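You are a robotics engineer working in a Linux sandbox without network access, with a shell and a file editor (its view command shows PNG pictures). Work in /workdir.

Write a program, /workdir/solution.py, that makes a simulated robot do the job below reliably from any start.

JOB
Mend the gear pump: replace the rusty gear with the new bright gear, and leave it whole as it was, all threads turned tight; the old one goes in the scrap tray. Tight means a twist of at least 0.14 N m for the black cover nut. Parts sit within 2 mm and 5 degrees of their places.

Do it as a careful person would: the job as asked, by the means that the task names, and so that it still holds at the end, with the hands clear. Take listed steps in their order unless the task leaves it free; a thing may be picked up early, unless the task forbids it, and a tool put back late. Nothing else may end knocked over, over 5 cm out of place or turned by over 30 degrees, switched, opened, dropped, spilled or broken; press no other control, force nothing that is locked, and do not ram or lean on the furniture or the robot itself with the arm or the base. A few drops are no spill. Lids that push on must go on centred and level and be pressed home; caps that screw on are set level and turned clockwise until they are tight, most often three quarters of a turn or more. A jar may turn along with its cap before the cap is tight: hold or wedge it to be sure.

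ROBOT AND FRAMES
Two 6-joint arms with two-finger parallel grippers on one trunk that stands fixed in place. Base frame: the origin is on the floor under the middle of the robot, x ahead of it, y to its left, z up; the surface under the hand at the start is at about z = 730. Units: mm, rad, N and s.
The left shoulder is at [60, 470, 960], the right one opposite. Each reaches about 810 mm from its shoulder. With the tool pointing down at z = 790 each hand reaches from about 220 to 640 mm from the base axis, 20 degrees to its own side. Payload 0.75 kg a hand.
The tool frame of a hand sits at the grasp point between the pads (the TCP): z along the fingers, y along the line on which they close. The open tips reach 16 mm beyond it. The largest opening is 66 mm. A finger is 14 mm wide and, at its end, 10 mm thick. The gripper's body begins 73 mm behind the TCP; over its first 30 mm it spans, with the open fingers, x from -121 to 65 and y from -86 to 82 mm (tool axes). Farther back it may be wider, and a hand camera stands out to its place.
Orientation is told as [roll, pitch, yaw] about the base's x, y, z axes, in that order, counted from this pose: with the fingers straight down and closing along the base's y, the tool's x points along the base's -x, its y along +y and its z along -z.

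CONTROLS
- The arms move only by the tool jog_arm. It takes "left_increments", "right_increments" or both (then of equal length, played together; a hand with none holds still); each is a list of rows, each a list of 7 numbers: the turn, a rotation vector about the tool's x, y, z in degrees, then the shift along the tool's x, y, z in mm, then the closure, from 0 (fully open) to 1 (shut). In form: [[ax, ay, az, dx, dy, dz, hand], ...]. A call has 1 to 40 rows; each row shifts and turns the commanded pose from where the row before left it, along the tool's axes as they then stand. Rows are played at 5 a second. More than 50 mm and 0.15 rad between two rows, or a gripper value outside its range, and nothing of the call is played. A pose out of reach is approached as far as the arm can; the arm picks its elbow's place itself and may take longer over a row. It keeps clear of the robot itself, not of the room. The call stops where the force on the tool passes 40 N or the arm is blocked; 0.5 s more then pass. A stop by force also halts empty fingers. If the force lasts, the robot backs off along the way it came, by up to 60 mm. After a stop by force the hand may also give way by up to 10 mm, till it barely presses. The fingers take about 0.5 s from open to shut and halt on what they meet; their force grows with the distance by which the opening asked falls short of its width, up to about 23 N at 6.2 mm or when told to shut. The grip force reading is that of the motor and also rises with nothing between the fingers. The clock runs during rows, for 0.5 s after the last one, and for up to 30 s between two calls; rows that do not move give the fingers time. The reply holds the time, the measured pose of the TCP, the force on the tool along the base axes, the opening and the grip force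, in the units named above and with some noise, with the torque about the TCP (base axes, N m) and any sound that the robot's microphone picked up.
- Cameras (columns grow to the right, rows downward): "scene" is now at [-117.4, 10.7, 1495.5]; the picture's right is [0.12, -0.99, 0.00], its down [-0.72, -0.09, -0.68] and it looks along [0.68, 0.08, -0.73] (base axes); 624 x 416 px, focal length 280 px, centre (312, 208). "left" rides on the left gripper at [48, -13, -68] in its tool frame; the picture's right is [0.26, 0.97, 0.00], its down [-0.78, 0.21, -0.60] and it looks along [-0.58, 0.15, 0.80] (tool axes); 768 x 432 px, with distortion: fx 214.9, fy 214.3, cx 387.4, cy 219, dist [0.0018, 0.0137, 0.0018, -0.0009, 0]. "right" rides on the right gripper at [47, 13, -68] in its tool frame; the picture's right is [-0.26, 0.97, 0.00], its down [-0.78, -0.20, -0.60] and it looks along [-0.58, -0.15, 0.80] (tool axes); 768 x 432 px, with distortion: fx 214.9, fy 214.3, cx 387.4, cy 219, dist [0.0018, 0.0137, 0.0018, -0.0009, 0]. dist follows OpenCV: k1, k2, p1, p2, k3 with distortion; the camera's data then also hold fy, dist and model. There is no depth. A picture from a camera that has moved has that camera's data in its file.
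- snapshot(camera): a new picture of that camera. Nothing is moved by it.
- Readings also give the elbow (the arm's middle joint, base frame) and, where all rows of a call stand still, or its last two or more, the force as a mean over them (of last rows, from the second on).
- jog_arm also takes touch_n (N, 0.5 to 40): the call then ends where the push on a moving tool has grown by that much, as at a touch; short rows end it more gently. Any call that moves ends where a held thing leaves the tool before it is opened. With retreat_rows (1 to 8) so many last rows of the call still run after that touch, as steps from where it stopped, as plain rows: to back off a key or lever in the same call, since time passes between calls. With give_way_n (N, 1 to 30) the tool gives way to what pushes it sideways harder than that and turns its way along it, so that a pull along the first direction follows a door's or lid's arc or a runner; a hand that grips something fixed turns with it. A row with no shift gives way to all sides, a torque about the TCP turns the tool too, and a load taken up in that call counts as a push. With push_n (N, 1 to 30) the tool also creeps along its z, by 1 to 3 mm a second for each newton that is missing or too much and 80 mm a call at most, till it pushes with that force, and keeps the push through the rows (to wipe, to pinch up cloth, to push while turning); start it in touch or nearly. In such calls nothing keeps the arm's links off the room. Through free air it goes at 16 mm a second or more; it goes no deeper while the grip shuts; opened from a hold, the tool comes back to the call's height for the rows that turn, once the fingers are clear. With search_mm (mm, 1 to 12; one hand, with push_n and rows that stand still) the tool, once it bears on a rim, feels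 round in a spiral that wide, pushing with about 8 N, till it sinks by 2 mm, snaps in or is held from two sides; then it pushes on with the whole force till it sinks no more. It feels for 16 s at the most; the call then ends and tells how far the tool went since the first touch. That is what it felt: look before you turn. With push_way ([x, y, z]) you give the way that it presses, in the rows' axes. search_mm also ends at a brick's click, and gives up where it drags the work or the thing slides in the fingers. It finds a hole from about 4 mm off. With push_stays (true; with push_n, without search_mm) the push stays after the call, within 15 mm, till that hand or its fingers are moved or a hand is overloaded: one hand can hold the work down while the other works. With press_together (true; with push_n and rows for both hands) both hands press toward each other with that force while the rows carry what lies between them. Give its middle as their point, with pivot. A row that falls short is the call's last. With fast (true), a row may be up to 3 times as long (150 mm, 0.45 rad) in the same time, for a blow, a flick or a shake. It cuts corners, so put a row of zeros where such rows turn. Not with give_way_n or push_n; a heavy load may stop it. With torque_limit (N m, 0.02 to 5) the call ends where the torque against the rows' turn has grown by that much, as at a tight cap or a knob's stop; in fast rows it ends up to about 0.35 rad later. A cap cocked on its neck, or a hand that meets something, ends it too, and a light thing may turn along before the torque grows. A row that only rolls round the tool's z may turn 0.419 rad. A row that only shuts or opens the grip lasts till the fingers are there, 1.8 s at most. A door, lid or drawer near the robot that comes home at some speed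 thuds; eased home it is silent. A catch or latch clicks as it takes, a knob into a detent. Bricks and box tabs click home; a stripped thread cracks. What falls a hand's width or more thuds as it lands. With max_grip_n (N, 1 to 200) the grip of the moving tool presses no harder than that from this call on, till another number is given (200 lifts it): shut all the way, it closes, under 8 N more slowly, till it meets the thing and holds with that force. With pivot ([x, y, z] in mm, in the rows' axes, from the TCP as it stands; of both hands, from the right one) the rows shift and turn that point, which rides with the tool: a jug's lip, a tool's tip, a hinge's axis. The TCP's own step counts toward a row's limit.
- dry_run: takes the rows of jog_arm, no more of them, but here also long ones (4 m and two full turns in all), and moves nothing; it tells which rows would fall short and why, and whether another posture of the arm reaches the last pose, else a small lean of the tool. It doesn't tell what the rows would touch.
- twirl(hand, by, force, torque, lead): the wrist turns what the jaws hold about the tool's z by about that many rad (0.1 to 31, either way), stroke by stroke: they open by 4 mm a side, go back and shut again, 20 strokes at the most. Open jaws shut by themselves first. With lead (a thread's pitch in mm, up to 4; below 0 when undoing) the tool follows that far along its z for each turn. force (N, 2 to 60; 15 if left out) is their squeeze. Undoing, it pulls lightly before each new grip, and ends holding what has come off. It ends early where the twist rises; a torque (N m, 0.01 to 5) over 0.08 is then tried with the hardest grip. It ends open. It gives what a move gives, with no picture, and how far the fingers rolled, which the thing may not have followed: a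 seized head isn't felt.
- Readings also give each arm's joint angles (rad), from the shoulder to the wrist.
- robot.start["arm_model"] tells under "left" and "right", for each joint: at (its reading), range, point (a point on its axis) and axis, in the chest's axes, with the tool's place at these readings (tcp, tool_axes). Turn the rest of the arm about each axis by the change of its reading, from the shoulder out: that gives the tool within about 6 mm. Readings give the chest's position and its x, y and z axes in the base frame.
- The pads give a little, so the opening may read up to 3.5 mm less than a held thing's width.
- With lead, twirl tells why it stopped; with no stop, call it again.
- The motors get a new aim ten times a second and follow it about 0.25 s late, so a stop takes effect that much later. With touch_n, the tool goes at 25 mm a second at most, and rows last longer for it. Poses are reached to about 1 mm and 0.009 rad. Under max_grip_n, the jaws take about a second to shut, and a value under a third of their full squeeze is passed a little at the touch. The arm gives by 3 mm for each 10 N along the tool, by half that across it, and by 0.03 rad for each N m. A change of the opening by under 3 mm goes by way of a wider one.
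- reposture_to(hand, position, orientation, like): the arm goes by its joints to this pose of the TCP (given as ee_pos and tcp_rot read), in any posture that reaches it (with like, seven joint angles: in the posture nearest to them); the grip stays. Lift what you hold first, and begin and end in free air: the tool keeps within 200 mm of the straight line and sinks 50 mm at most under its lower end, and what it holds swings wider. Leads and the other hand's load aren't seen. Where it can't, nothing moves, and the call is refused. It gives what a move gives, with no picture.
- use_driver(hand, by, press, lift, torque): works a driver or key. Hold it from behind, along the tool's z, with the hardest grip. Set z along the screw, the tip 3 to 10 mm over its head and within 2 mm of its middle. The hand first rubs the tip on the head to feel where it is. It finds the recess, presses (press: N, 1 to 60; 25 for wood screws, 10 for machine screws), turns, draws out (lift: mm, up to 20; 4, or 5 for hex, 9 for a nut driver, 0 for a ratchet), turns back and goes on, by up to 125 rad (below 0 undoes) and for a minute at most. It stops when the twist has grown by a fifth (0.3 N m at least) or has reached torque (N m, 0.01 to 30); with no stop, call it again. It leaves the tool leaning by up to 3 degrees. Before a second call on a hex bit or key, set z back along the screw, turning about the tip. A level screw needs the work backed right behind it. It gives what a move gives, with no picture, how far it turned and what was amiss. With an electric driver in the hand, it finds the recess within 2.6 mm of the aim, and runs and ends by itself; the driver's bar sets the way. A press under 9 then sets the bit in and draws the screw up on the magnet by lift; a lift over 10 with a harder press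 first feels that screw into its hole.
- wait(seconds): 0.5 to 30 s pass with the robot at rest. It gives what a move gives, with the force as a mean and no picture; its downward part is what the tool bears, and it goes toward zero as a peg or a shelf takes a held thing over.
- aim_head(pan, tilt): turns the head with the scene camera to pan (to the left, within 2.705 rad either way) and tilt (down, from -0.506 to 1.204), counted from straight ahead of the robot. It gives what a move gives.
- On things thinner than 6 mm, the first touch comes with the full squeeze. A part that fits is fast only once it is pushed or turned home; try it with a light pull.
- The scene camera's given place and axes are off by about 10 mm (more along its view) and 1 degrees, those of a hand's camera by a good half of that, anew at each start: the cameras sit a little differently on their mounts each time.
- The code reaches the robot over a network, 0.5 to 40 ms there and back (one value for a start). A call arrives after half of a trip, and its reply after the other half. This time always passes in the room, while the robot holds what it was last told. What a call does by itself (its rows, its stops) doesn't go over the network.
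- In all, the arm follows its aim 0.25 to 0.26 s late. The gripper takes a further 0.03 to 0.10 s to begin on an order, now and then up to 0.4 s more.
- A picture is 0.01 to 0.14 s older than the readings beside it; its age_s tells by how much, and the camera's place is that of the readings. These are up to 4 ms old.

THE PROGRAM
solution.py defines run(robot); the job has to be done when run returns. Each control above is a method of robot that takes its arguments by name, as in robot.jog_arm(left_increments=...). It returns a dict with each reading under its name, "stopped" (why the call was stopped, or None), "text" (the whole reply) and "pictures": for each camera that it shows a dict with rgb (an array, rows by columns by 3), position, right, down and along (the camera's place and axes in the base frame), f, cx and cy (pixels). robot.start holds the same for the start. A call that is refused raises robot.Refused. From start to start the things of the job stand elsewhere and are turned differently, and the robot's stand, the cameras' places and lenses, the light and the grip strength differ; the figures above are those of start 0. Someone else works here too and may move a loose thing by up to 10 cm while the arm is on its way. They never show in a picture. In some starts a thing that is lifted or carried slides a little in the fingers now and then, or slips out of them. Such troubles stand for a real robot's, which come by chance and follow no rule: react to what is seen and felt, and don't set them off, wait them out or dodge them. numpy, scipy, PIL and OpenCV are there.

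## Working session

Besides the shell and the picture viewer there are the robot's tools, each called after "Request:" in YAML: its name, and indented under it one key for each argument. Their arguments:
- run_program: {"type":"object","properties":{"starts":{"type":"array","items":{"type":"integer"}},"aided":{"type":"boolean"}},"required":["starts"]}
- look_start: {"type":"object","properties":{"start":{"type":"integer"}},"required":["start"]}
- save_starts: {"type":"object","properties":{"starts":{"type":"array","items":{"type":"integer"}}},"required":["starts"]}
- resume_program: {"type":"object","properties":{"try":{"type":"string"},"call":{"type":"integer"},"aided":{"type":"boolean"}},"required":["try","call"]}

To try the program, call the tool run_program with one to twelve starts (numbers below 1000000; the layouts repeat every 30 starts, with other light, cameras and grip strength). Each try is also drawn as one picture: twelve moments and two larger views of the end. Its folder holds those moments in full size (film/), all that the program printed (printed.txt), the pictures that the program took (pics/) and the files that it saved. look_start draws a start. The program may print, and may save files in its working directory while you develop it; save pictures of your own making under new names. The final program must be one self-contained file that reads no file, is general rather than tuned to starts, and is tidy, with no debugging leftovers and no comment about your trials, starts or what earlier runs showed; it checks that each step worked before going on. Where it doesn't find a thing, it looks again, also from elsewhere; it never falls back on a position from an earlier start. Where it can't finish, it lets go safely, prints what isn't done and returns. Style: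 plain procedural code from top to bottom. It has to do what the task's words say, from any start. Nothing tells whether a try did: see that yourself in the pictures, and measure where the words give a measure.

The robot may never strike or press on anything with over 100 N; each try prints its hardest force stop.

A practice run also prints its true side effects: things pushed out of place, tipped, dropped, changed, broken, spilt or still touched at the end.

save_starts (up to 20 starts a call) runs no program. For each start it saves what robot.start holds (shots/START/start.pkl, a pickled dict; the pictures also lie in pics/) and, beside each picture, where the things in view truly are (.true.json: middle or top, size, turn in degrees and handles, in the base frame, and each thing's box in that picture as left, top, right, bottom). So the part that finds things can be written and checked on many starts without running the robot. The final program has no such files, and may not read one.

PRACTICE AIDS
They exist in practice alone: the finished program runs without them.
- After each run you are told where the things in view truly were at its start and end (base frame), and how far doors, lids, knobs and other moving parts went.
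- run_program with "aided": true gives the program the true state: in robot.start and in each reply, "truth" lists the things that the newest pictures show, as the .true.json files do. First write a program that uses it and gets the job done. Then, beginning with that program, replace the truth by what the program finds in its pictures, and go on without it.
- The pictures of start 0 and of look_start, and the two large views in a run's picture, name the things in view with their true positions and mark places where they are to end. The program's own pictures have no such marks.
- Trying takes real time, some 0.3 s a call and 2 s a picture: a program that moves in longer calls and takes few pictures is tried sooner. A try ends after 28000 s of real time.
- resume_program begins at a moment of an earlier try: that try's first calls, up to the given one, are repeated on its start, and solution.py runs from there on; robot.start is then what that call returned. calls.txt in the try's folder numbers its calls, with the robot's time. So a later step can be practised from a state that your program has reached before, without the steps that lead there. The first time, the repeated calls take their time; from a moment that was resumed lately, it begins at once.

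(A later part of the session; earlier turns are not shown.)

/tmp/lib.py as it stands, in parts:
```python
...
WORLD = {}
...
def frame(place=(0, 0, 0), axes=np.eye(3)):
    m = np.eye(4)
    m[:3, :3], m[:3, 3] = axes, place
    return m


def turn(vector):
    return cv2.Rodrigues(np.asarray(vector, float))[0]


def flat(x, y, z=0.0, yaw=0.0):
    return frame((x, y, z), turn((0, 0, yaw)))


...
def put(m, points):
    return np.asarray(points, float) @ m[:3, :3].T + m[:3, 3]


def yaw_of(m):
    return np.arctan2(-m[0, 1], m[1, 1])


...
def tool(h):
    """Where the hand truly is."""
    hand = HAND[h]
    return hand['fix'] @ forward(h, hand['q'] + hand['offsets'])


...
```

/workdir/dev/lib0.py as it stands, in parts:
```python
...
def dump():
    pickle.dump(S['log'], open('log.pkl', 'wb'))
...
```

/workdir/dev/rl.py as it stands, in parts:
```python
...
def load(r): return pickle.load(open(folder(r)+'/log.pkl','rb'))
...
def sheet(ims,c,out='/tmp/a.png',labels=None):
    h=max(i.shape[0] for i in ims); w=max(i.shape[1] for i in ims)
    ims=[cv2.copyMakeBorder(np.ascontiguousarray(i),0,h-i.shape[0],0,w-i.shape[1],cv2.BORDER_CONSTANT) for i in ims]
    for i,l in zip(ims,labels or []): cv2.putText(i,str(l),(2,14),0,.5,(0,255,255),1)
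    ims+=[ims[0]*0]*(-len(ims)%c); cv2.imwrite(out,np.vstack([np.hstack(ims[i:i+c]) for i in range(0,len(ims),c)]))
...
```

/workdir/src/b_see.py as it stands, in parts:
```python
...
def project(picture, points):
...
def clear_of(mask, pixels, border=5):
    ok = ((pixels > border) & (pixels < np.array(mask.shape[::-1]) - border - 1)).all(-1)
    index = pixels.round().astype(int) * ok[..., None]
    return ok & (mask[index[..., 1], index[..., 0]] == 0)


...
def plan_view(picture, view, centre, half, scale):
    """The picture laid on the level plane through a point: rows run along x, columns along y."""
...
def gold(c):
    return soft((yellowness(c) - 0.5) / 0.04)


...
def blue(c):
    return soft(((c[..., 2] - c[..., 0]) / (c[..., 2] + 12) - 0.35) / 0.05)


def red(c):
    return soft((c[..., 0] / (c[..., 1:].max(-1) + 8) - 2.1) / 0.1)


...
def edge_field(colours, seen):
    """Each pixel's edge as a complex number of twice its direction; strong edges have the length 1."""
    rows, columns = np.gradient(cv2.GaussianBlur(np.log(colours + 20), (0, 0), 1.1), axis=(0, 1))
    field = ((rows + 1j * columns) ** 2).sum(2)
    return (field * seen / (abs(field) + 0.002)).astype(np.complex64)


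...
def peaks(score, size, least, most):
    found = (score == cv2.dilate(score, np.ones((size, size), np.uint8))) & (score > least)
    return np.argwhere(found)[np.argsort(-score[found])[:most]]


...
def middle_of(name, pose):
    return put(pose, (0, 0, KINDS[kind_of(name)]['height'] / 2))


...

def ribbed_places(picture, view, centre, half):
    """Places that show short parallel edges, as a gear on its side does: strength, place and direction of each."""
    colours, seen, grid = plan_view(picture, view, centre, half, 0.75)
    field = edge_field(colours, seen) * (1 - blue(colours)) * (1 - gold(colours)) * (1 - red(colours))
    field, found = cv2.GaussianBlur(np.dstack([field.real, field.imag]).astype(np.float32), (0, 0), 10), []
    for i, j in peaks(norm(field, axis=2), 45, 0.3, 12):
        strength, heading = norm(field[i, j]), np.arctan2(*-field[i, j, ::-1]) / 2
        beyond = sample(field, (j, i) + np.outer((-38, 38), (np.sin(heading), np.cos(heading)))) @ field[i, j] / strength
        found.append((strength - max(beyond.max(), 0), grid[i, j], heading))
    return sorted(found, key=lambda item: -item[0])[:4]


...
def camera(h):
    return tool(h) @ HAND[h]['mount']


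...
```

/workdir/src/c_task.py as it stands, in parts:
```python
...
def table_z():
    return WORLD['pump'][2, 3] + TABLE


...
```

Request:
run_program:
  starts: [130,131,134,137,138,140]
  aided: true

```text
start 130: the program ran to its end; ended at 285 s after 175 calls; force stops 0; side effects: none; picture: runs/027_start130/film.png
truly, at the start (base frame, mm): bright gear middle [462.0, -58.0, 764.0], turned -83.0 degrees; blue gear housing middle [425.0, 70.0, 792.0], turned -90.0 degrees; gold pump cover middle [425.0, 70.0, 814.0], turned -90.0 degrees; black cover nut middle [425.0, 116.0, 827.0], turned -90.0 degrees; black cover nut middle [407.0, 27.0, 827.0], turned -90.0 degrees; black cover nut middle [442.0, 27.0, 827.0], turned -90.0 degrees; scrap tray top [265.0, -79.0, 734.0], turned -98.0 degrees; scrap tray middle [265.0, -79.0, 744.0], turned -98.0 degrees; gear carton middle [462.0, -58.0, 740.0], turned -83.0 degrees; yellow nut driver middle [495.0, 230.0, 804.0], turned -90.0 degrees; forged piston middle [315.0, -341.0, 791.0], turned -90.0 degrees; black guide plate middle [293.0, 478.0, 764.0], turned -90.0 degrees; gear pump leaflet middle [675.0, 50.0, 863.0], turned -87.0 degrees; rocker stud middle [285.0, 538.0, 761.0], turned 90.0 degrees; red pin button middle [315.0, -447.0, 747.0], turned 90.0 degrees
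truly, at the end (base frame, mm): bright gear middle [541.0, 458.0, 749.0], turned 60.0 degrees; blue gear housing middle [425.0, 70.0, 792.0], turned -90.0 degrees; gold pump cover middle [425.0, 70.0, 814.0], turned -90.0 degrees; black cover nut middle [425.0, 116.0, 827.0], turned -90.0 degrees; black cover nut middle [407.0, 27.0, 827.0], turned -90.0 degrees; black cover nut middle [442.0, 27.0, 827.0], turned -90.0 degrees; scrap tray top [265.0, -79.0, 734.0], turned -98.0 degrees; forged piston middle [315.0, -341.0, 791.0], turned -90.0 degrees; yellow nut driver middle [495.0, 230.0, 804.0], turned -90.0 degrees; red pin button middle [315.0, -447.0, 747.0], turned 90.0 degrees; steel wrist pin middle [315.0, -495.0, 769.0], turned 90.0 degrees; black guide plate middle [293.0, 478.0, 764.0], turned -90.0 degrees; rocker stud middle [285.0, 538.0, 761.0], turned 90.0 degrees; scrap tray middle [265.0, -79.0, 744.0], turned -98.0 degrees; rocker stud middle [285.0, 574.0, 761.0], turned 90.0 degrees; gear carton middle [463.0, -57.0, 740.0], turned -83.0 degrees
calls 175 cpu 45

start 131: the program ran to its end; ended at 980 s after 200 calls; force stops 0; side effects: none; picture: runs/027_start131/film.png
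truly, at the start (base frame, mm): bright gear middle [506.0, -58.0, 764.0], turned -72.0 degrees; blue gear housing middle [425.0, 70.0, 792.0], turned -90.0 degrees; gold pump cover middle [425.0, 70.0, 814.0], turned -90.0 degrees; black cover nut middle [425.0, 116.0, 827.0], turned -90.0 degrees; black cover nut middle [407.0, 27.0, 827.0], turned -90.0 degrees; scrap tray top [277.0, -77.0, 734.0], turned -80.0 degrees; scrap tray middle [277.0, -77.0, 744.0], turned -80.0 degrees; gear carton middle [506.0, -58.0, 740.0], turned -72.0 degrees; yellow nut driver middle [495.0, 230.0, 804.0], turned -90.0 degrees; forged piston middle [315.0, -341.0, 791.0], turned -90.0 degrees; gear pump leaflet middle [693.0, 99.0, 863.0], turned -99.0 degrees; black guide plate middle [293.0, 478.0, 764.0], turned -90.0 degrees; red pin button middle [315.0, -447.0, 747.0], turned 90.0 degrees
truly, at the end (base frame, mm): bright gear middle [307.0, 237.0, 749.0], turned -24.0 degrees; blue gear housing middle [425.0, 70.0, 792.0], turned -90.0 degrees; gold pump cover middle [425.0, 70.0, 814.0], turned -90.0 degrees; black cover nut middle [425.0, 116.0, 827.0], turned -90.0 degrees; scrap tray top [277.0, -77.0, 734.0], turned -80.0 degrees; gear carton middle [506.0, -58.0, 740.0], turned -72.0 degrees; black guide plate middle [293.0, 478.0, 764.0], turned -90.0 degrees; forged piston middle [315.0, -341.0, 791.0], turned -90.0 degrees; rocker stud middle [285.0, 538.0, 761.0], turned 90.0 degrees; scrap tray middle [277.0, -77.0, 744.0], turned -80.0 degrees; rocker stud middle [285.0, 574.0, 761.0], turned 90.0 degrees; silver spring retainer middle [285.0, 615.0, 758.0], turned 90.0 degrees; yellow nut driver middle [495.0, 230.0, 804.0], turned -90.0 degrees; gear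 pump leaflet middle [693.0, 99.0, 863.0], turned -99.0 degrees; red pin button middle [315.0, -447.0, 747.0], turned 90.0 degrees; black valve spring middle [285.0, 707.0, 771.0], turned 90.0 degrees
calls 200 cpu 644

start 134: the program ran to its end; ended at 2013 s after 328 calls; force stops 0; side effects: none; picture: runs/027_start134/film.png
truly, at the start (base frame, mm): bright gear middle [418.0, -117.0, 764.0], turned -56.0 degrees; blue gear housing middle [425.0, 121.0, 792.0], turned -90.0 degrees; gold pump cover middle [425.0, 121.0, 814.0], turned -90.0 degrees; black cover nut middle [425.0, 166.0, 827.0], turned -90.0 degrees; black cover nut middle [407.0, 77.0, 827.0], turned -90.0 degrees; black cover nut middle [442.0, 77.0, 827.0], turned -90.0 degrees; scrap tray top [326.0, 7.0, 734.0], turned 111.0 degrees; yellow nut driver middle [495.0, 280.0, 804.0], turned -90.0 degrees; scrap tray middle [326.0, 7.0, 744.0], turned 111.0 degrees; gear carton middle [418.0, -117.0, 740.0], turned -56.0 degrees; forged piston middle [315.0, -291.0, 791.0], turned -90.0 degrees; black guide plate middle [293.0, 528.0, 764.0], turned -90.0 degrees; gear pump leaflet middle [643.0, 159.0, 863.0], turned -88.0 degrees; rocker stud middle [285.0, 588.0, 761.0], turned 90.0 degrees; rocker stud middle [285.0, 624.0, 761.0], turned 90.0 degrees; silver spring retainer middle [285.0, 665.0, 758.0], turned 90.0 degrees
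truly, at the end (base frame, mm): bright gear middle [365.0, 245.0, 749.0], turned -77.0 degrees; blue gear housing middle [425.0, 121.0, 792.0], turned -90.0 degrees; gold pump cover middle [425.0, 121.0, 814.0], turned -90.0 degrees; scrap tray top [326.0, 7.0, 734.0], turned 111.0 degrees; gear carton middle [418.0, -117.0, 740.0], turned -56.0 degrees; scrap tray middle [326.0, 7.0, 744.0], turned 111.0 degrees; forged piston middle [315.0, -291.0, 791.0], turned -90.0 degrees; black guide plate middle [293.0, 528.0, 764.0], turned -90.0 degrees; yellow nut driver middle [495.0, 280.0, 804.0], turned -90.0 degrees; rocker stud middle [285.0, 588.0, 761.0], turned 90.0 degrees; rocker stud middle [285.0, 624.0, 761.0], turned 90.0 degrees; gear pump leaflet middle [643.0, 159.0, 863.0], turned -88.0 degrees; red pin button middle [315.0, -397.0, 747.0], turned 90.0 degrees; silver spring retainer middle [285.0, 665.0, 758.0], turned 90.0 degrees; steel wrist pin middle [315.0, -445.0, 769.0], turned 90.0 degrees; piston leaflet middle [724.0, -500.0, 863.0], turned -90.0 degrees
calls 328 cpu 1481

start 137: the program ran to its end; ended at 355 s after 214 calls; force stops 0; side effects: none; picture: runs/027_start137/film.png
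truly, at the start (base frame, mm): bright gear middle [434.0, -62.0, 764.0], turned -70.0 degrees; blue gear housing middle [425.0, 120.0, 792.0], turned -90.0 degrees; gold pump cover middle [425.0, 120.0, 814.0], turned -90.0 degrees; black cover nut middle [425.0, 166.0, 827.0], turned -90.0 degrees; black cover nut middle [407.0, 77.0, 827.0], turned -90.0 degrees; black cover nut middle [442.0, 77.0, 827.0], turned -90.0 degrees; scrap tray top [292.0, 13.0, 734.0], turned -88.0 degrees; yellow nut driver middle [495.0, 280.0, 804.0], turned -90.0 degrees; gear carton middle [434.0, -62.0, 740.0], turned -70.0 degrees; scrap tray middle [292.0, 13.0, 744.0], turned -88.0 degrees; forged piston middle [315.0, -291.0, 791.0], turned -90.0 degrees; black guide plate middle [293.0, 528.0, 764.0], turned -90.0 degrees; gear pump leaflet middle [672.0, 24.0, 863.0], turned -99.0 degrees; rocker stud middle [285.0, 588.0, 761.0], turned 90.0 degrees; red pin button middle [315.0, -397.0, 747.0], turned 90.0 degrees; rocker stud middle [285.0, 624.0, 761.0], turned 90.0 degrees
truly, at the end (base frame, mm): bright gear middle [180.0, 179.0, 749.0], turned 33.0 degrees; blue gear housing middle [425.0, 120.0, 792.0], turned -90.0 degrees; gold pump cover middle [425.0, 120.0, 814.0], turned -90.0 degrees; black cover nut middle [425.0, 166.0, 827.0], turned -90.0 degrees; black cover nut middle [407.0, 77.0, 827.0], turned -90.0 degrees; black cover nut middle [442.0, 77.0, 827.0], turned -90.0 degrees; scrap tray top [292.0, 13.0, 734.0], turned -88.0 degrees; forged piston middle [315.0, -291.0, 791.0], turned -90.0 degrees; yellow nut driver middle [495.0, 280.0, 804.0], turned -90.0 degrees; steel wrist pin middle [315.0, -445.0, 769.0], turned 90.0 degrees; red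 pin button middle [315.0, -397.0, 747.0], turned 90.0 degrees; scrap tray middle [292.0, 13.0, 744.0], turned -88.0 degrees; gear carton middle [434.0, -62.0, 740.0], turned -70.0 degrees; black guide plate middle [293.0, 528.0, 764.0], turned -90.0 degrees; gear pump leaflet middle [672.0, 24.0, 863.0], turned -99.0 degrees; bushed connecting rod middle [315.0, -652.0, 742.0], turned -90.0 degrees
calls 214 cpu 65

start 138: the program ran to its end; ended at 1941 s after 343 calls; force stops 0; side effects: none; picture: runs/027_start138/film.png
truly, at the start (base frame, mm): bright gear middle [443.0, -150.0, 764.0], turned -62.0 degrees; blue gear housing middle [425.0, 70.0, 792.0], turned -90.0 degrees; gold pump cover middle [425.0, 70.0, 814.0], turned -90.0 degrees; black cover nut middle [425.0, 116.0, 827.0], turned -90.0 degrees; black cover nut middle [407.0, 27.0, 827.0], turned -90.0 degrees; black cover nut middle [442.0, 27.0, 827.0], turned -90.0 degrees; scrap tray top [324.0, -104.0, 734.0], turned -97.0 degrees; yellow nut driver middle [495.0, 230.0, 804.0], turned -90.0 degrees; scrap tray middle [324.0, -104.0, 744.0], turned -97.0 degrees; gear carton middle [443.0, -150.0, 740.0], turned -62.0 degrees; forged piston middle [315.0, -341.0, 791.0], turned -90.0 degrees; black guide plate middle [293.0, 478.0, 764.0], turned -90.0 degrees
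truly, at the end (base frame, mm): bright gear middle [336.0, 247.0, 749.0], turned 178.0 degrees; blue gear housing middle [425.0, 70.0, 792.0], turned -90.0 degrees; gold pump cover middle [425.0, 70.0, 814.0], turned -90.0 degrees; black cover nut middle [425.0, 116.0, 827.0], turned -90.0 degrees; black cover nut middle [407.0, 27.0, 827.0], turned -90.0 degrees; black cover nut middle [442.0, 27.0, 827.0], turned -90.0 degrees; scrap tray top [324.0, -104.0, 734.0], turned -97.0 degrees; yellow nut driver middle [495.0, 230.0, 804.0], turned -90.0 degrees; forged piston middle [315.0, -341.0, 791.0], turned -90.0 degrees; black guide plate middle [293.0, 478.0, 764.0], turned -90.0 degrees; red pin button middle [315.0, -447.0, 747.0], turned 90.0 degrees; steel wrist pin middle [315.0, -495.0, 769.0], turned 90.0 degrees; rocker stud middle [285.0, 538.0, 761.0], turned 90.0 degrees; rocker stud middle [285.0, 574.0, 761.0], turned 90.0 degrees; scrap tray middle [324.0, -104.0, 744.0], turned -97.0 degrees; gear carton middle [443.0, -149.0, 740.0], turned -62.0 degrees
calls 343 cpu 1268

start 140: the program ran to its end; ended at 628 s after 168 calls; force stops 0; side effects: none; picture: runs/027_start140/film.png
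truly, at the start (base frame, mm): bright gear middle [439.0, -98.0, 764.0], turned -117.0 degrees; blue gear housing middle [425.0, 71.0, 792.0], turned -90.0 degrees; gold pump cover middle [425.0, 71.0, 814.0], turned -90.0 degrees; black cover nut middle [425.0, 116.0, 827.0], turned -90.0 degrees; black cover nut middle [407.0, 27.0, 827.0], turned -90.0 degrees; black cover nut middle [442.0, 27.0, 827.0], turned -90.0 degrees; scrap tray top [310.0, -70.0, 734.0], turned -128.0 degrees; scrap tray middle [310.0, -70.0, 744.0], turned -128.0 degrees; gear carton middle [439.0, -98.0, 740.0], turned -117.0 degrees; yellow nut driver middle [495.0, 230.0, 804.0], turned -90.0 degrees; forged piston middle [315.0, -341.0, 791.0], turned -90.0 degrees; gear pump leaflet middle [666.0, 37.0, 863.0], turned -94.0 degrees; black guide plate middle [293.0, 478.0, 764.0], turned -90.0 degrees; red pin button middle [315.0, -447.0, 747.0], turned 90.0 degrees
truly, at the end (base frame, mm): bright gear middle [302.0, -104.0, 753.0], turned 24.0 degrees; blue gear housing middle [425.0, 71.0, 792.0], turned -90.0 degrees; gold pump cover middle [425.0, 71.0, 814.0], turned -90.0 degrees; black cover nut middle [425.0, 116.0, 827.0], turned -90.0 degrees; scrap tray top [301.0, -71.0, 734.0], turned -128.0 degrees; scrap tray middle [301.0, -71.0, 744.0], turned -128.0 degrees; gear carton middle [439.0, -98.0, 740.0], turned -117.0 degrees; black guide plate middle [293.0, 478.0, 764.0], turned -90.0 degrees; rocker stud middle [285.0, 538.0, 761.0], turned 90.0 degrees; rocker stud middle [285.0, 574.0, 761.0], turned 90.0 degrees; yellow nut driver middle [495.0, 230.0, 804.0], turned -90.0 degrees; gear pump leaflet middle [666.0, 37.0, 863.0], turned -94.0 degrees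; forged piston middle [315.0, -341.0, 791.0], turned -90.0 degrees; silver spring retainer middle [285.0, 615.0, 758.0], turned 90.0 degrees; black valve spring middle [285.0, 707.0, 771.0], turned 90.0 degrees; black valve spring middle [285.0, 755.0, 771.0], turned 90.0 degrees
calls 168 cpu 361
```

```bash
cd /workdir; for s in 130 131 134 137 138 140; do echo == $s; awk '/RESULT got 0/{f=1} f' runs/027_start$s/notes.txt | grep -vE " load " | sed -E 's/array//g; s/ +/ /g' | cut -c1-165 | awk '{k=$0; sub(/^[0-9]+: /,"",k); if(k==p){n++}else{if(n)print "   (x" n+1 ")"; n=0; print}; p=k}' | head -42; done
```

```text
== 130
169: RESULT got 0 80 calls; tilt 0.56 ['[-159, -41, -19] y159 t1']
173: LOST new gear [-108.29 128.53 104.61 72.61 -64.17 -141.42] ['[15, 217, -28] y-121 t90']
175: MARK drop0
175: RESULT failed the left hand cannot get to [313. 199. 833.] ['[116, 388, -28] y60 t90']
== 131
116: RESULT got 0 23 calls; tilt 0.48 ['[-149, -33, -19] y9 t0']
119: LOST new gear [-120.19 165.79 0.56 -67.76 -43.79 -98.26] ['[-118, 167, -28] y-24 t90']
121: MARK drop0
123: sight new gear [] ['[-118, 167, -28] y-24 t90']
   (x38)
200: RESULT failed the new gear is not to be seen ['[-118, 167, -28] y-24 t90']
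== 134
113: RESULT got 0 24 calls; tilt 0.28 ['[-143, -9, -19] y-6 t0']
115: LOST new gear [-139.4 -12.34 142.19 -0.81 -2.05 -42.22] ['[-145, -9, -33] y-12 t0']
117: MARK drop0
119: sight new gear [(0.99, ([-144.99, -8.31, -46.65]), 7, 0), (0.99, ([-145.2 , -8.39, -46.02]), 7, 0)] ['[-145, -9, -33] y-12 t0']
121: sight new gear [(0.99, ([-144.64, -8.59, -46.96]), 7, 0)] ['[-145, -9, -33] y-12 t0']
135: at grip new gear [-0.23 -0.06 0.27 0.04 0.25 -0.14] [-144.41 -8.54 -25.23 -0.02 -0.25 -11.85]
140: RESULT got 1 23 calls; tilt 0.36 ['[-145, -10, -18] y-12 t0']
142: LOST new gear [-118.5 212.63 99.47 80.01 -9.92 -101.93] ['[-59, 122, -28] y-77 t90']
144: MARK drop1
146: sight new gear [] ['[-60, 124, -28] y-77 t90']
   (x25)
196: sight new gear [(0.71, ([-75.16, 120.15, -30.87]), 14, 90)] ['[-60, 124, -28] y-77 t90']
199: sight new gear [] ['[-60, 124, -28] y-77 t90']
   (x21)
241: sight new gear [(0.71, ([-41.66, 129.52, -32.51]), 14, 90)] ['[-60, 124, -28] y-77 t90']
243: sight new gear [] ['[-60, 124, -28] y-77 t90']
   (x42)
328: RESULT failed the new gear is not to be seen ['[-60, 124, -28] y-77 t90']
== 137
120: RESULT got 0 24 calls; tilt 0.62 ['[-154, 7, -20] y-38 t1']
123: LOST new gear [-116.62 169.45 49.22 10.6 -67.94 16.38] ['[-166, 155, -33] y-129 t180']
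125: MARK drop0
127: sight new gear [(1.0, ([-167.68, 154.96, -48.45]), 34, 0), (1.0, ([-167.67, 155. , -47.84]), 34, 0)] ['[-166, 155, -33] y-129 t180']
129: sight new gear [(1.0, ([-167.7 , 154. , -47.73]), 34, 0)] ['[-166, 155, -33] y-129 t180']
150: at grip new gear [ 0.57 -0.65 -1.93 -0.03 0.41 -0.1 ] [-168.26 154.66 -23.8 0.6 -0.04 -165.17]
154: sight new gear [(1.0, ([-168.12, 154.28, -46.29]), 34, 0), (0.99, ([-168.43, 154.2 , -45.34]), 34, 0)] ['[-166, 155, -33] y-129 t180']
157: sight new gear [(1.0, ([-167.31, 154.26, -47.08]), 34, 0)] ['[-166, 155, -33] y-129 t180']
173: at grip new gear [ 1.32 -1.3 -0.25 -0.07 -0.47 -0.12] [-168.6 155.57 -24.83 0.67 0.01 158.77]
178: RESULT got 1 53 calls; tilt 0.53 ['[-170, 158, -27] y-129 t180']
183: LOST new gear [ -90.3 193.33 102.45 82.46 -19.38 -116.02] ['[-83, 134, -33] y77 t0']
185: MARK drop1
187: sight new gear [(1.0, ([-84.57, 134.08, -47.61]), 24, 0), (0.99, ([-84.88, 134.38, -46.87]), 24, 0)] ['[-83, 134, -33] y77 t0']
189: sight new gear [(0.99, ([-84.22, 133.67, -47.39]), 23, 0)] ['[-83, 134, -33] y77 t0']
203: at grip new gear [ 0.44 -0.79 -0.31 0.08 0.07 -0.15] [-84.64 134.47 -25.09 -0.06 -0.09 -31.53]
208: RESULT got 2 23 calls; tilt 0.14 ['[-82, 135, -20] y77 t0']
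212: LOST new gear [-78.26 90.88 64.69 -71.27 66.52 143.3 ] ['[-214, 76, -28] y31 t90']
214: MARK drop2
214: RESULT failed the left hand cannot get to [347. 215. 833.] ['[-245, 59, -28] y33 t88']
== 138
113: RESULT got 0 23 calls; tilt 0.57 ['[-151, -62, -18] y-94 t0']
116: LOST new gear [-92.27 -49.08 44.67 -7.54 -68.72 -10.12] ['[-133, -37, -33] y-121 t180']
118: MARK drop0
120: sight new gear [(0.98, ([-133.69, -37.46, -47.31]), 5, 0), (0.97, ([-133.61, -37.29, -48.49]), 5, 0)] ['[-133, -37, -33] y-121 t180']
122: sight new gear [(0.94, ([-133.49, -37.29, -47.86]), 5, 0)] ['[-133, -37, -33] y-121 t180']
137: at grip new gear [-0.94 -1.5 -0.53 -0.23 0.15 -0.02] [-132.53 -35.8 -25.33 0.28 -0.05 -49.65]
142: RESULT got 1 24 calls; tilt 0.27 ['[-131, -36, -16] y-122 t180']
145: LOST new gear [-90.7 172.66 6.87 -55.6 -52.39 -80.11] ['[-89, 177, -28] y178 t90']
147: MARK drop1
149: sight new gear [] ['[-89, 177, -28] y178 t90']
   (x7)
163: sight new gear [(0.8, ([-89.79, 190.69, -28.7 ]), -120, 90)] ['[-89, 177, -28] y178 t90']
166: sight new gear [] ['[-89, 177, -28] y178 t90']
   (x8)
183: sight new gear [(0.77, ([-89.81, 191.31, -28.92]), -146, 89)] ['[-89, 177, -28] y178 t90']
186: sight new gear [] ['[-89, 177, -28] y178 t90']
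   (x8)
203: sight new gear [(0.78, ([-89.47, 191.02, -28.69]), -155, 90)] ['[-89, 177, -28] y178 t90']
206: sight new gear [] ['[-89, 177, -28] y178 t90']
   (x8)
223: sight new gear [(0.8, ([-89.12, 191.15, -28.86]), -148, 90)] ['[-89, 177, -28] y178 t90']
226: sight new gear [] ['[-89, 177, -28] y178 t90']
   (x8)
242: sight new gear [(0.78, ([-89.31, 191.01, -28.47]), -134, 90)] ['[-89, 177, -28] y178 t90']
245: sight new gear [] ['[-89, 177, -28] y178 t90']
   (x8)
262: sight new gear [(0.73, ([-89.22, 190.9 , -28.21]), -139, 89)] ['[-89, 177, -28] y178 t90']
265: sight new gear [] ['[-89, 177, -28] y178 t90']
   (x8)
281: sight new gear [(0.8, ([-89.36, 192.23, -29.49]), -105, 90)] ['[-89, 177, -28] y178 t90']
284: sight new gear [] ['[-89, 177, -28] y178 t90']
   (x8)
301: sight new gear [(0.76, ([-88.76, 190.85, -28.68]), -110, 90)] ['[-89, 177, -28] y178 t90']
304: sight new gear [] ['[-89, 177, -28] y178 t90']
   (x8)
321: sight new gear [(0.76, ([-89.36, 191.71, -28.62]), -145, 89)] ['[-89, 177, -28] y178 t90']
324: sight new gear [] ['[-89, 177, -28] y178 t90']
   (x8)
340: sight new gear [(0.77, ([-89.06, 191.84, -29.23]), -137, 90)] ['[-89, 177, -28] y178 t90']
343: sight new gear [] ['[-89, 177, -28] y178 t90']
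343: RESULT failed the new gear could not be picked up ['[-89, 177, -28] y178 t90']
== 140
115: RESULT got 0 22 calls; tilt 0.1 ['[-150, -22, -20] y-111 t0']
118: LOST new gear [-121.82 -85.99 44.26 -11.18 -68.11 -16.11] ['[-123, -175, -24] y24 t90']
120: MARK drop0
122: sight new gear [] ['[-123, -175, -24] y24 t90']
   (x22)
168: RESULT failed the right hand cannot reach [386. -60. 870.] ['[-123, -175, -24] y24 t90']
```

```bash
cd /workdir && python - <<'E'
import sys; sys.path.insert(0,'/workdir/dev'); from rl import *
ims=[];lab=[]
for s,a,b in ((131,122,141),(138,148,167),(134,145,152),(140,121,128)):
    for e in load('027_start%d'%s):
        if e['name']=='snapshot' and a<=e['n']<=b:
            p=e['reply']['pictures'][e['args']['camera']]; ims.append(cv2.resize(cv2.imdecode(p['rgb'],1)[:330,130:640,::-1],None,fx=.6,fy=.6,interpolation=cv2.INTER_AREA)); lab.append('%d %d %s'%(s,e['n'],e['stack'][-4]))
sheet(ims[:25],5,labels=lab)
E
```

```text
(no output)
```

View /tmp/a.png

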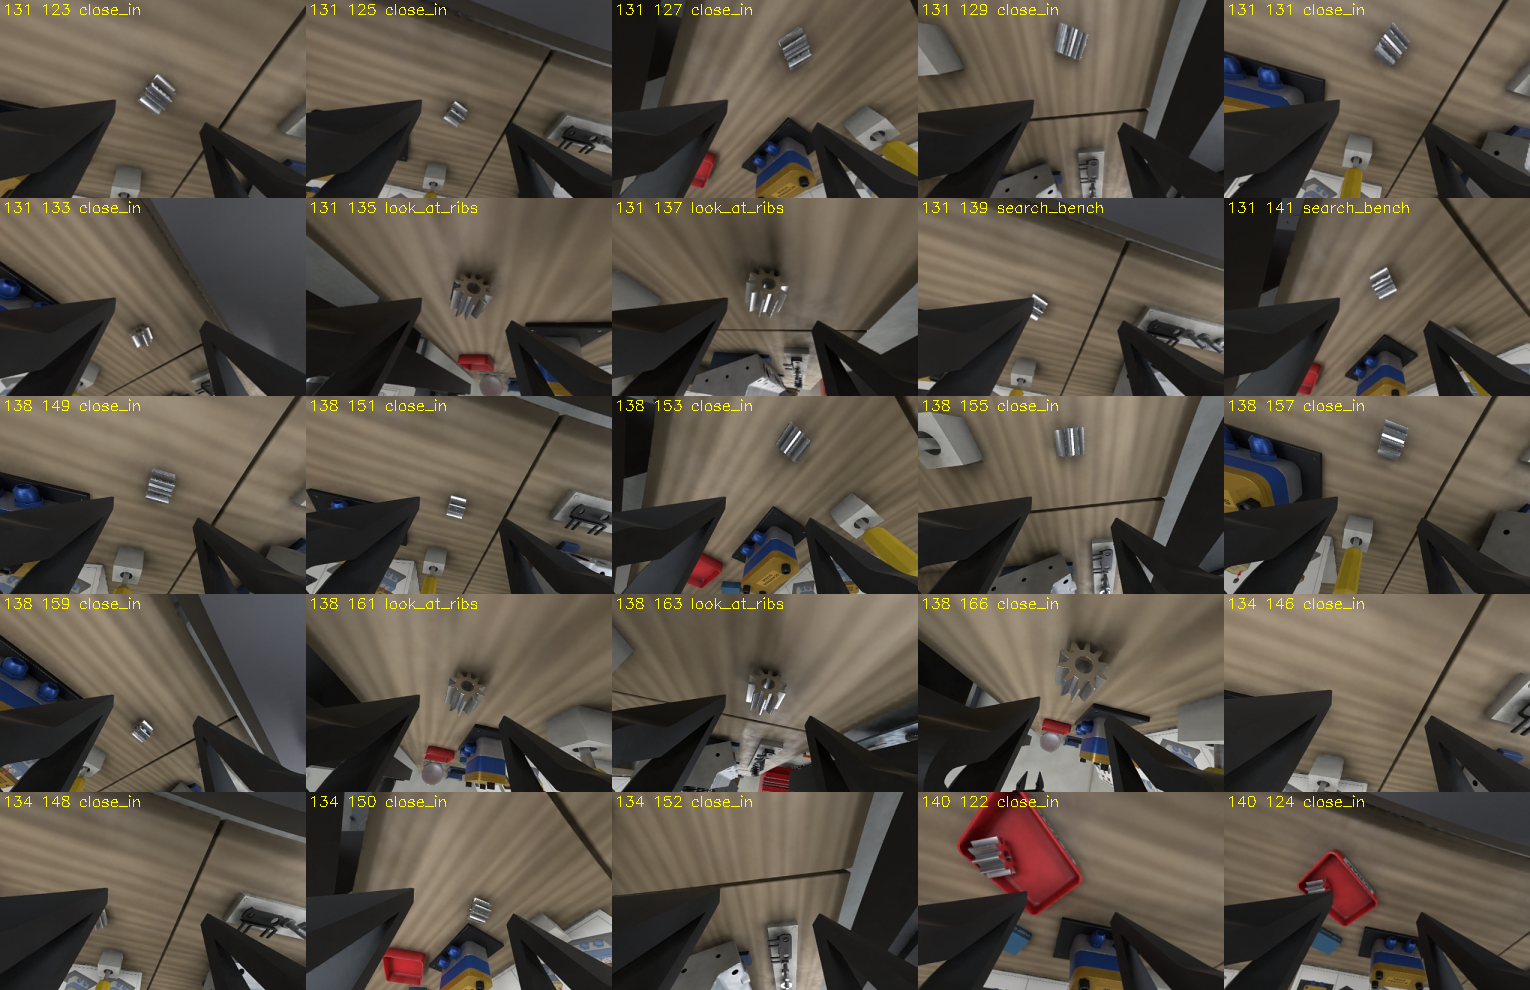

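```bash
cd /workdir && cat > dev/lying_cases.py <<'E'
import sys; sys.path.insert(0,'/workdir/dev'); from rl import *
C=[]
for d in sorted(glob.glob('/workdir/runs/02[37]_*')):
    L=load(d); P=None; last={}
    for e in L:
        t=e['reply'].get('truth') or []; t=t['things'] if isinstance(t,dict) else t
        for x in t:
            if x['name'].endswith('gear housing') and P is None: P=np.array(x['centre'])-(0,0,14.7)
        if e['name']!='snapshot' or e['args']['camera']=='scene' or not ({'look_round','views_of'}&set(e['stack'])) or 'look_at_ribs' in e['stack']: continue
        G=[(x['name'],np.array(x['centre'])-P,x.get('yaw'),x.get('tilt',0)) for x in t if x['name'].endswith(' gear') and 'centre' in x and 60<x.get('tilt',0)<120]
        h,w=pickle.loads(e['state']); w.pop('bench',0); e['state']=pickle.dumps((h,w)); e['reply'].pop('truth',0)
        C.append((os.path.basename(d),e,G))
    del L
pickle.dump(C,open('/tmp/lying.pkl','wb')); print(len(C),sum(len(c[2])>0 for c in C))
E
python dev/lying_cases.py; cat > dev/lying.py <<'E'
import sys,time; sys.path.insert(0,'/workdir/dev'); from rl import *
from numpy.linalg import inv,norm
S=lib(); S.truth=lambda n:''; S.say=lambda *a:None
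C=pickle.load(open('/tmp/lying.pkl','rb')); seen=set(); hits=[]; false=[]; ims=[]; lab=[]; t0=time.time()
for d,e,G in C:
    p=pic(S,e); h=e['args']['camera']; key=(d,tuple((S.tool(h)[:3,3]/15).round()),round(S.yaw_of(S.tool(h))*3))
    if key in seen: continue
    seen.add(key); view=inv(S.camera(h)); T=[(S.put(S.WORLD['pump'],g[1]),g) for g in G]
    found=S.see_lying(p,view,np.r_[S.tool(h)[:2,3],S.table_z()],200); used=set()
    for t,g in T:
        u=S.project(p,S.put(view,t+np.array([(0,0,0),(20,0,0),(-20,0,0),(0,20,0),(0,-20,0)])))
        if not S.clear_of(p['hidden'],u).all() or abs(t-S.tool(h)[:3,3])[:2].max()>190: continue
        m=[(k,s,q) for k,(s,q) in enumerate(found) if norm((S.middle_of('gear',q)-t)[:2])<22]
        slope=norm((S.camera(h)[:3,3]-t)[:2])/(S.camera(h)[2,3]-t[2])
        if m:
            k,s,q=m[0]; ax=q[:2,2]; dv=(S.middle_of('gear',q)-t)[:2]
            hits.append((d[4:],e['n'],g[0][:5],g[3],round(slope,1),k,round(float(s),2),round(dv@ax,1),round(dv@(-ax[1],ax[0]),1),round(np.degrees(np.arctan2(ax[1],ax[0]))%180),g[2]))
        else: hits.append((d[4:],e['n'],g[0][:5],g[3],round(slope,1),'miss'))
    for s,q in found:
        c=S.middle_of('gear',q)
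        if all(norm((c-t)[:2])>22 for t,g in T):
            false.append((round(float(s),2),d[4:],e['n'],S.put(inv(S.WORLD['pump']),c)[:2].round().tolist()))
            u=S.project(p,S.put(view,c)).round().astype(int); im=cv2.copyMakeBorder(p['rgb'],60,60,60,60,0)[max(u[1],0):u[1]+120,max(u[0],0):u[0]+120,::-1]; ims.append((s,im,'%.2f'%s))
for x in hits: print(*x)
print(len(seen),'pictures',round(time.time()-t0),'s; false',len(false),sorted(false)[::-1][:12])
ims=sorted(ims,key=lambda i:-i[0])[:36]
if ims: sheet([i[1] for i in ims],12,labels=[i[2] for i in ims])
E
cat > /tmp/p7.py <<'E'
import sys; sys.path.insert(0,'/workdir/dev'); from ed import *
s=open('/workdir/src/b_see.py').read().replace('def ribbed_places(','def see_lying('); open('/workdir/src/b_see.py','w').write(s)
fun('b_see','see_lying','''
def see_lying(picture, view, centre, half):
    """Poses at which a gear may lie on its side on a level plane: blocks of parallel ribs that end on every side."""
    colours, seen, grid = plan_view(picture, view, centre + (0, 0, 19), half + 30, 1.0)
    field = edge_field(colours, seen) * (1 - blue(colours)) * (1 - gold(colours)) * (1 - red(colours))
    rows, columns = np.mgrid[-32:33, -32:33]
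    headings, scores = np.arange(36) * np.pi / 36, []
    for heading in headings:
        along, across = rows * np.cos(heading) + columns * np.sin(heading), columns * np.cos(heading) - rows * np.sin(heading)
        boxes = [(abs(along - a) < length) & (abs(across - b) < breadth) for a, b, length, breadth in
                 ((0, 9, 14, 10), (0, -9, 14, 10), (22, 0, 5, 19), (-22, 0, 5, 19), (0, 27, 14, 4), (0, -27, 14, 4))]
        ribs = np.maximum(-(field * np.exp(-2j * heading)).real, 0).astype(np.float32) ** 2
        means = [cv2.filter2D(ribs, -1, (box / box.sum()).astype(np.float32)) for box in boxes]
        scores.append(np.sqrt(np.maximum(means[0] * means[1], 0)) - 0.6 * np.maximum(*means[2:4]) - 0.3 * np.maximum(*means[4:]))
    scores, found = np.array(scores), []
    for i, j in peaks(scores.max(0), 35, 0.2, 4):
        pose = flat(*grid[i, j], headings[scores[:, i, j].argmax()])
        eye = inv(view @ pose)[:3, 3]
        found.append((scores[:, i, j].max(), pose @ frame((14 + 14 * eye[0] / eye[2], 0, 0), turn((0, -np.pi / 2, 0)))))
    return found
''')
E
python /tmp/p7.py; python dev/lying.py
```

```text
267 213
Still running in the background as job /tmp/bash_jobs.1000/e8df321a3ae4 (pid 18520).
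```

View /tmp/a.png

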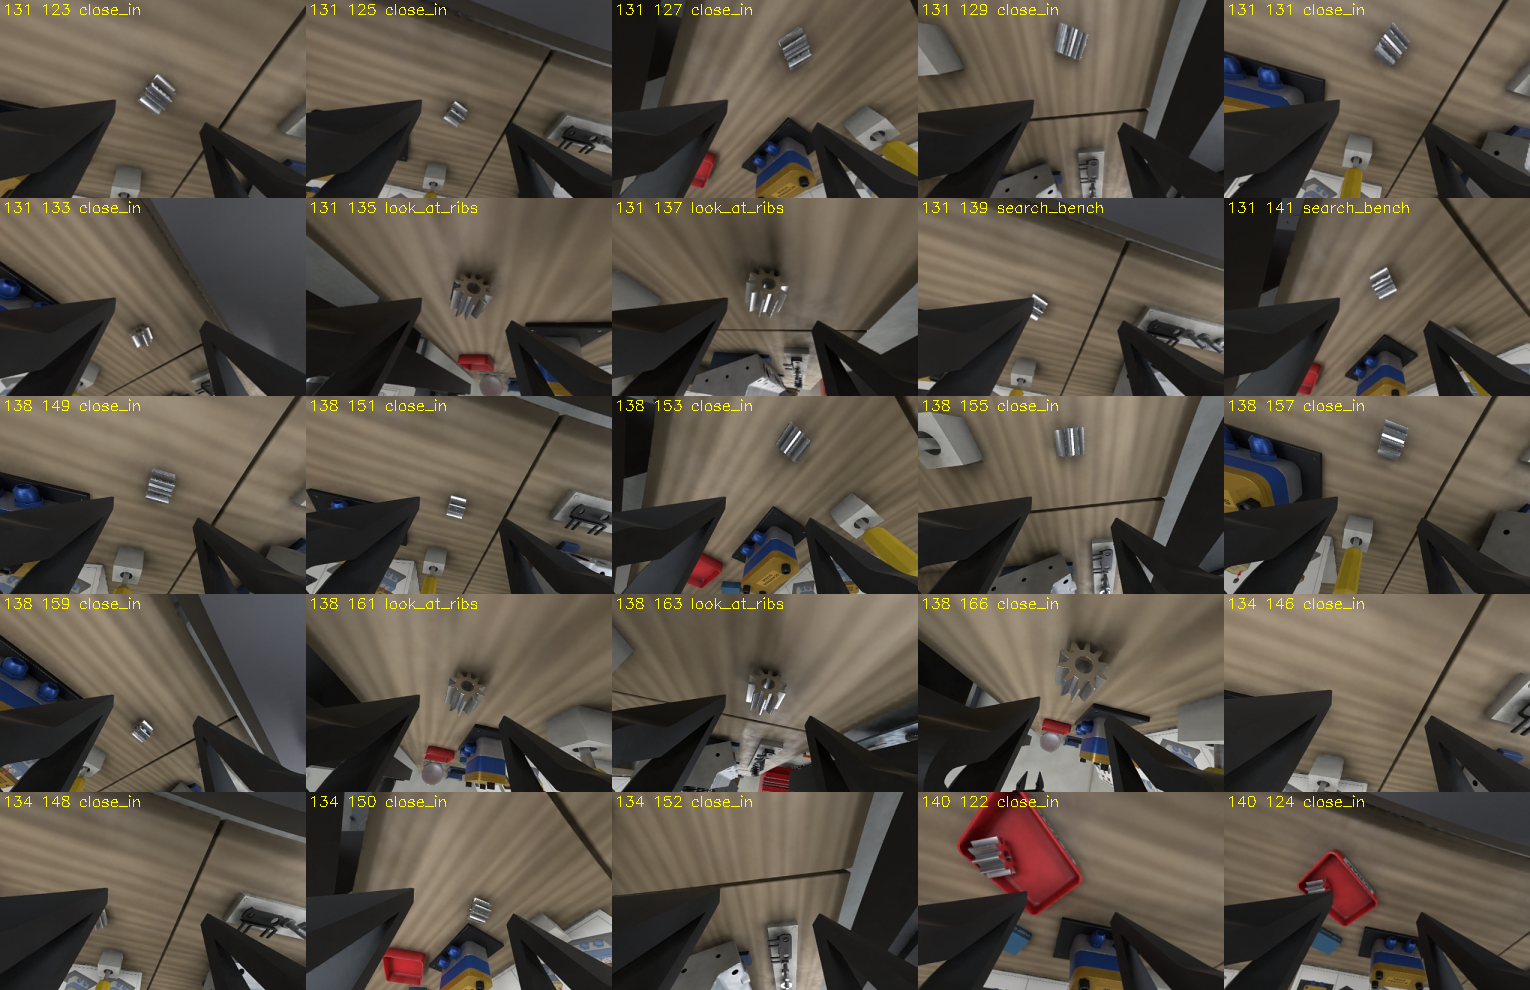

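```bash
cd /workdir; cat /tmp/bash_jobs.1000/e8df321a3ae4/stdout | tail -80; cat /tmp/bash_jobs.1000/e8df321a3ae4/stderr | tail; cat /tmp/bash_jobs.1000/e8df321a3ae4/rc; wc -l src/*.py
```

```text
267 213
  358 src/a_base.py
  595 src/b_see.py
  228 src/c_task.py
  320 src/d_handle.py
  402 src/e_job.py
 1903 totalcat: /tmp/bash_jobs.1000/e8df321a3ae4/rc: No such file or directory
```

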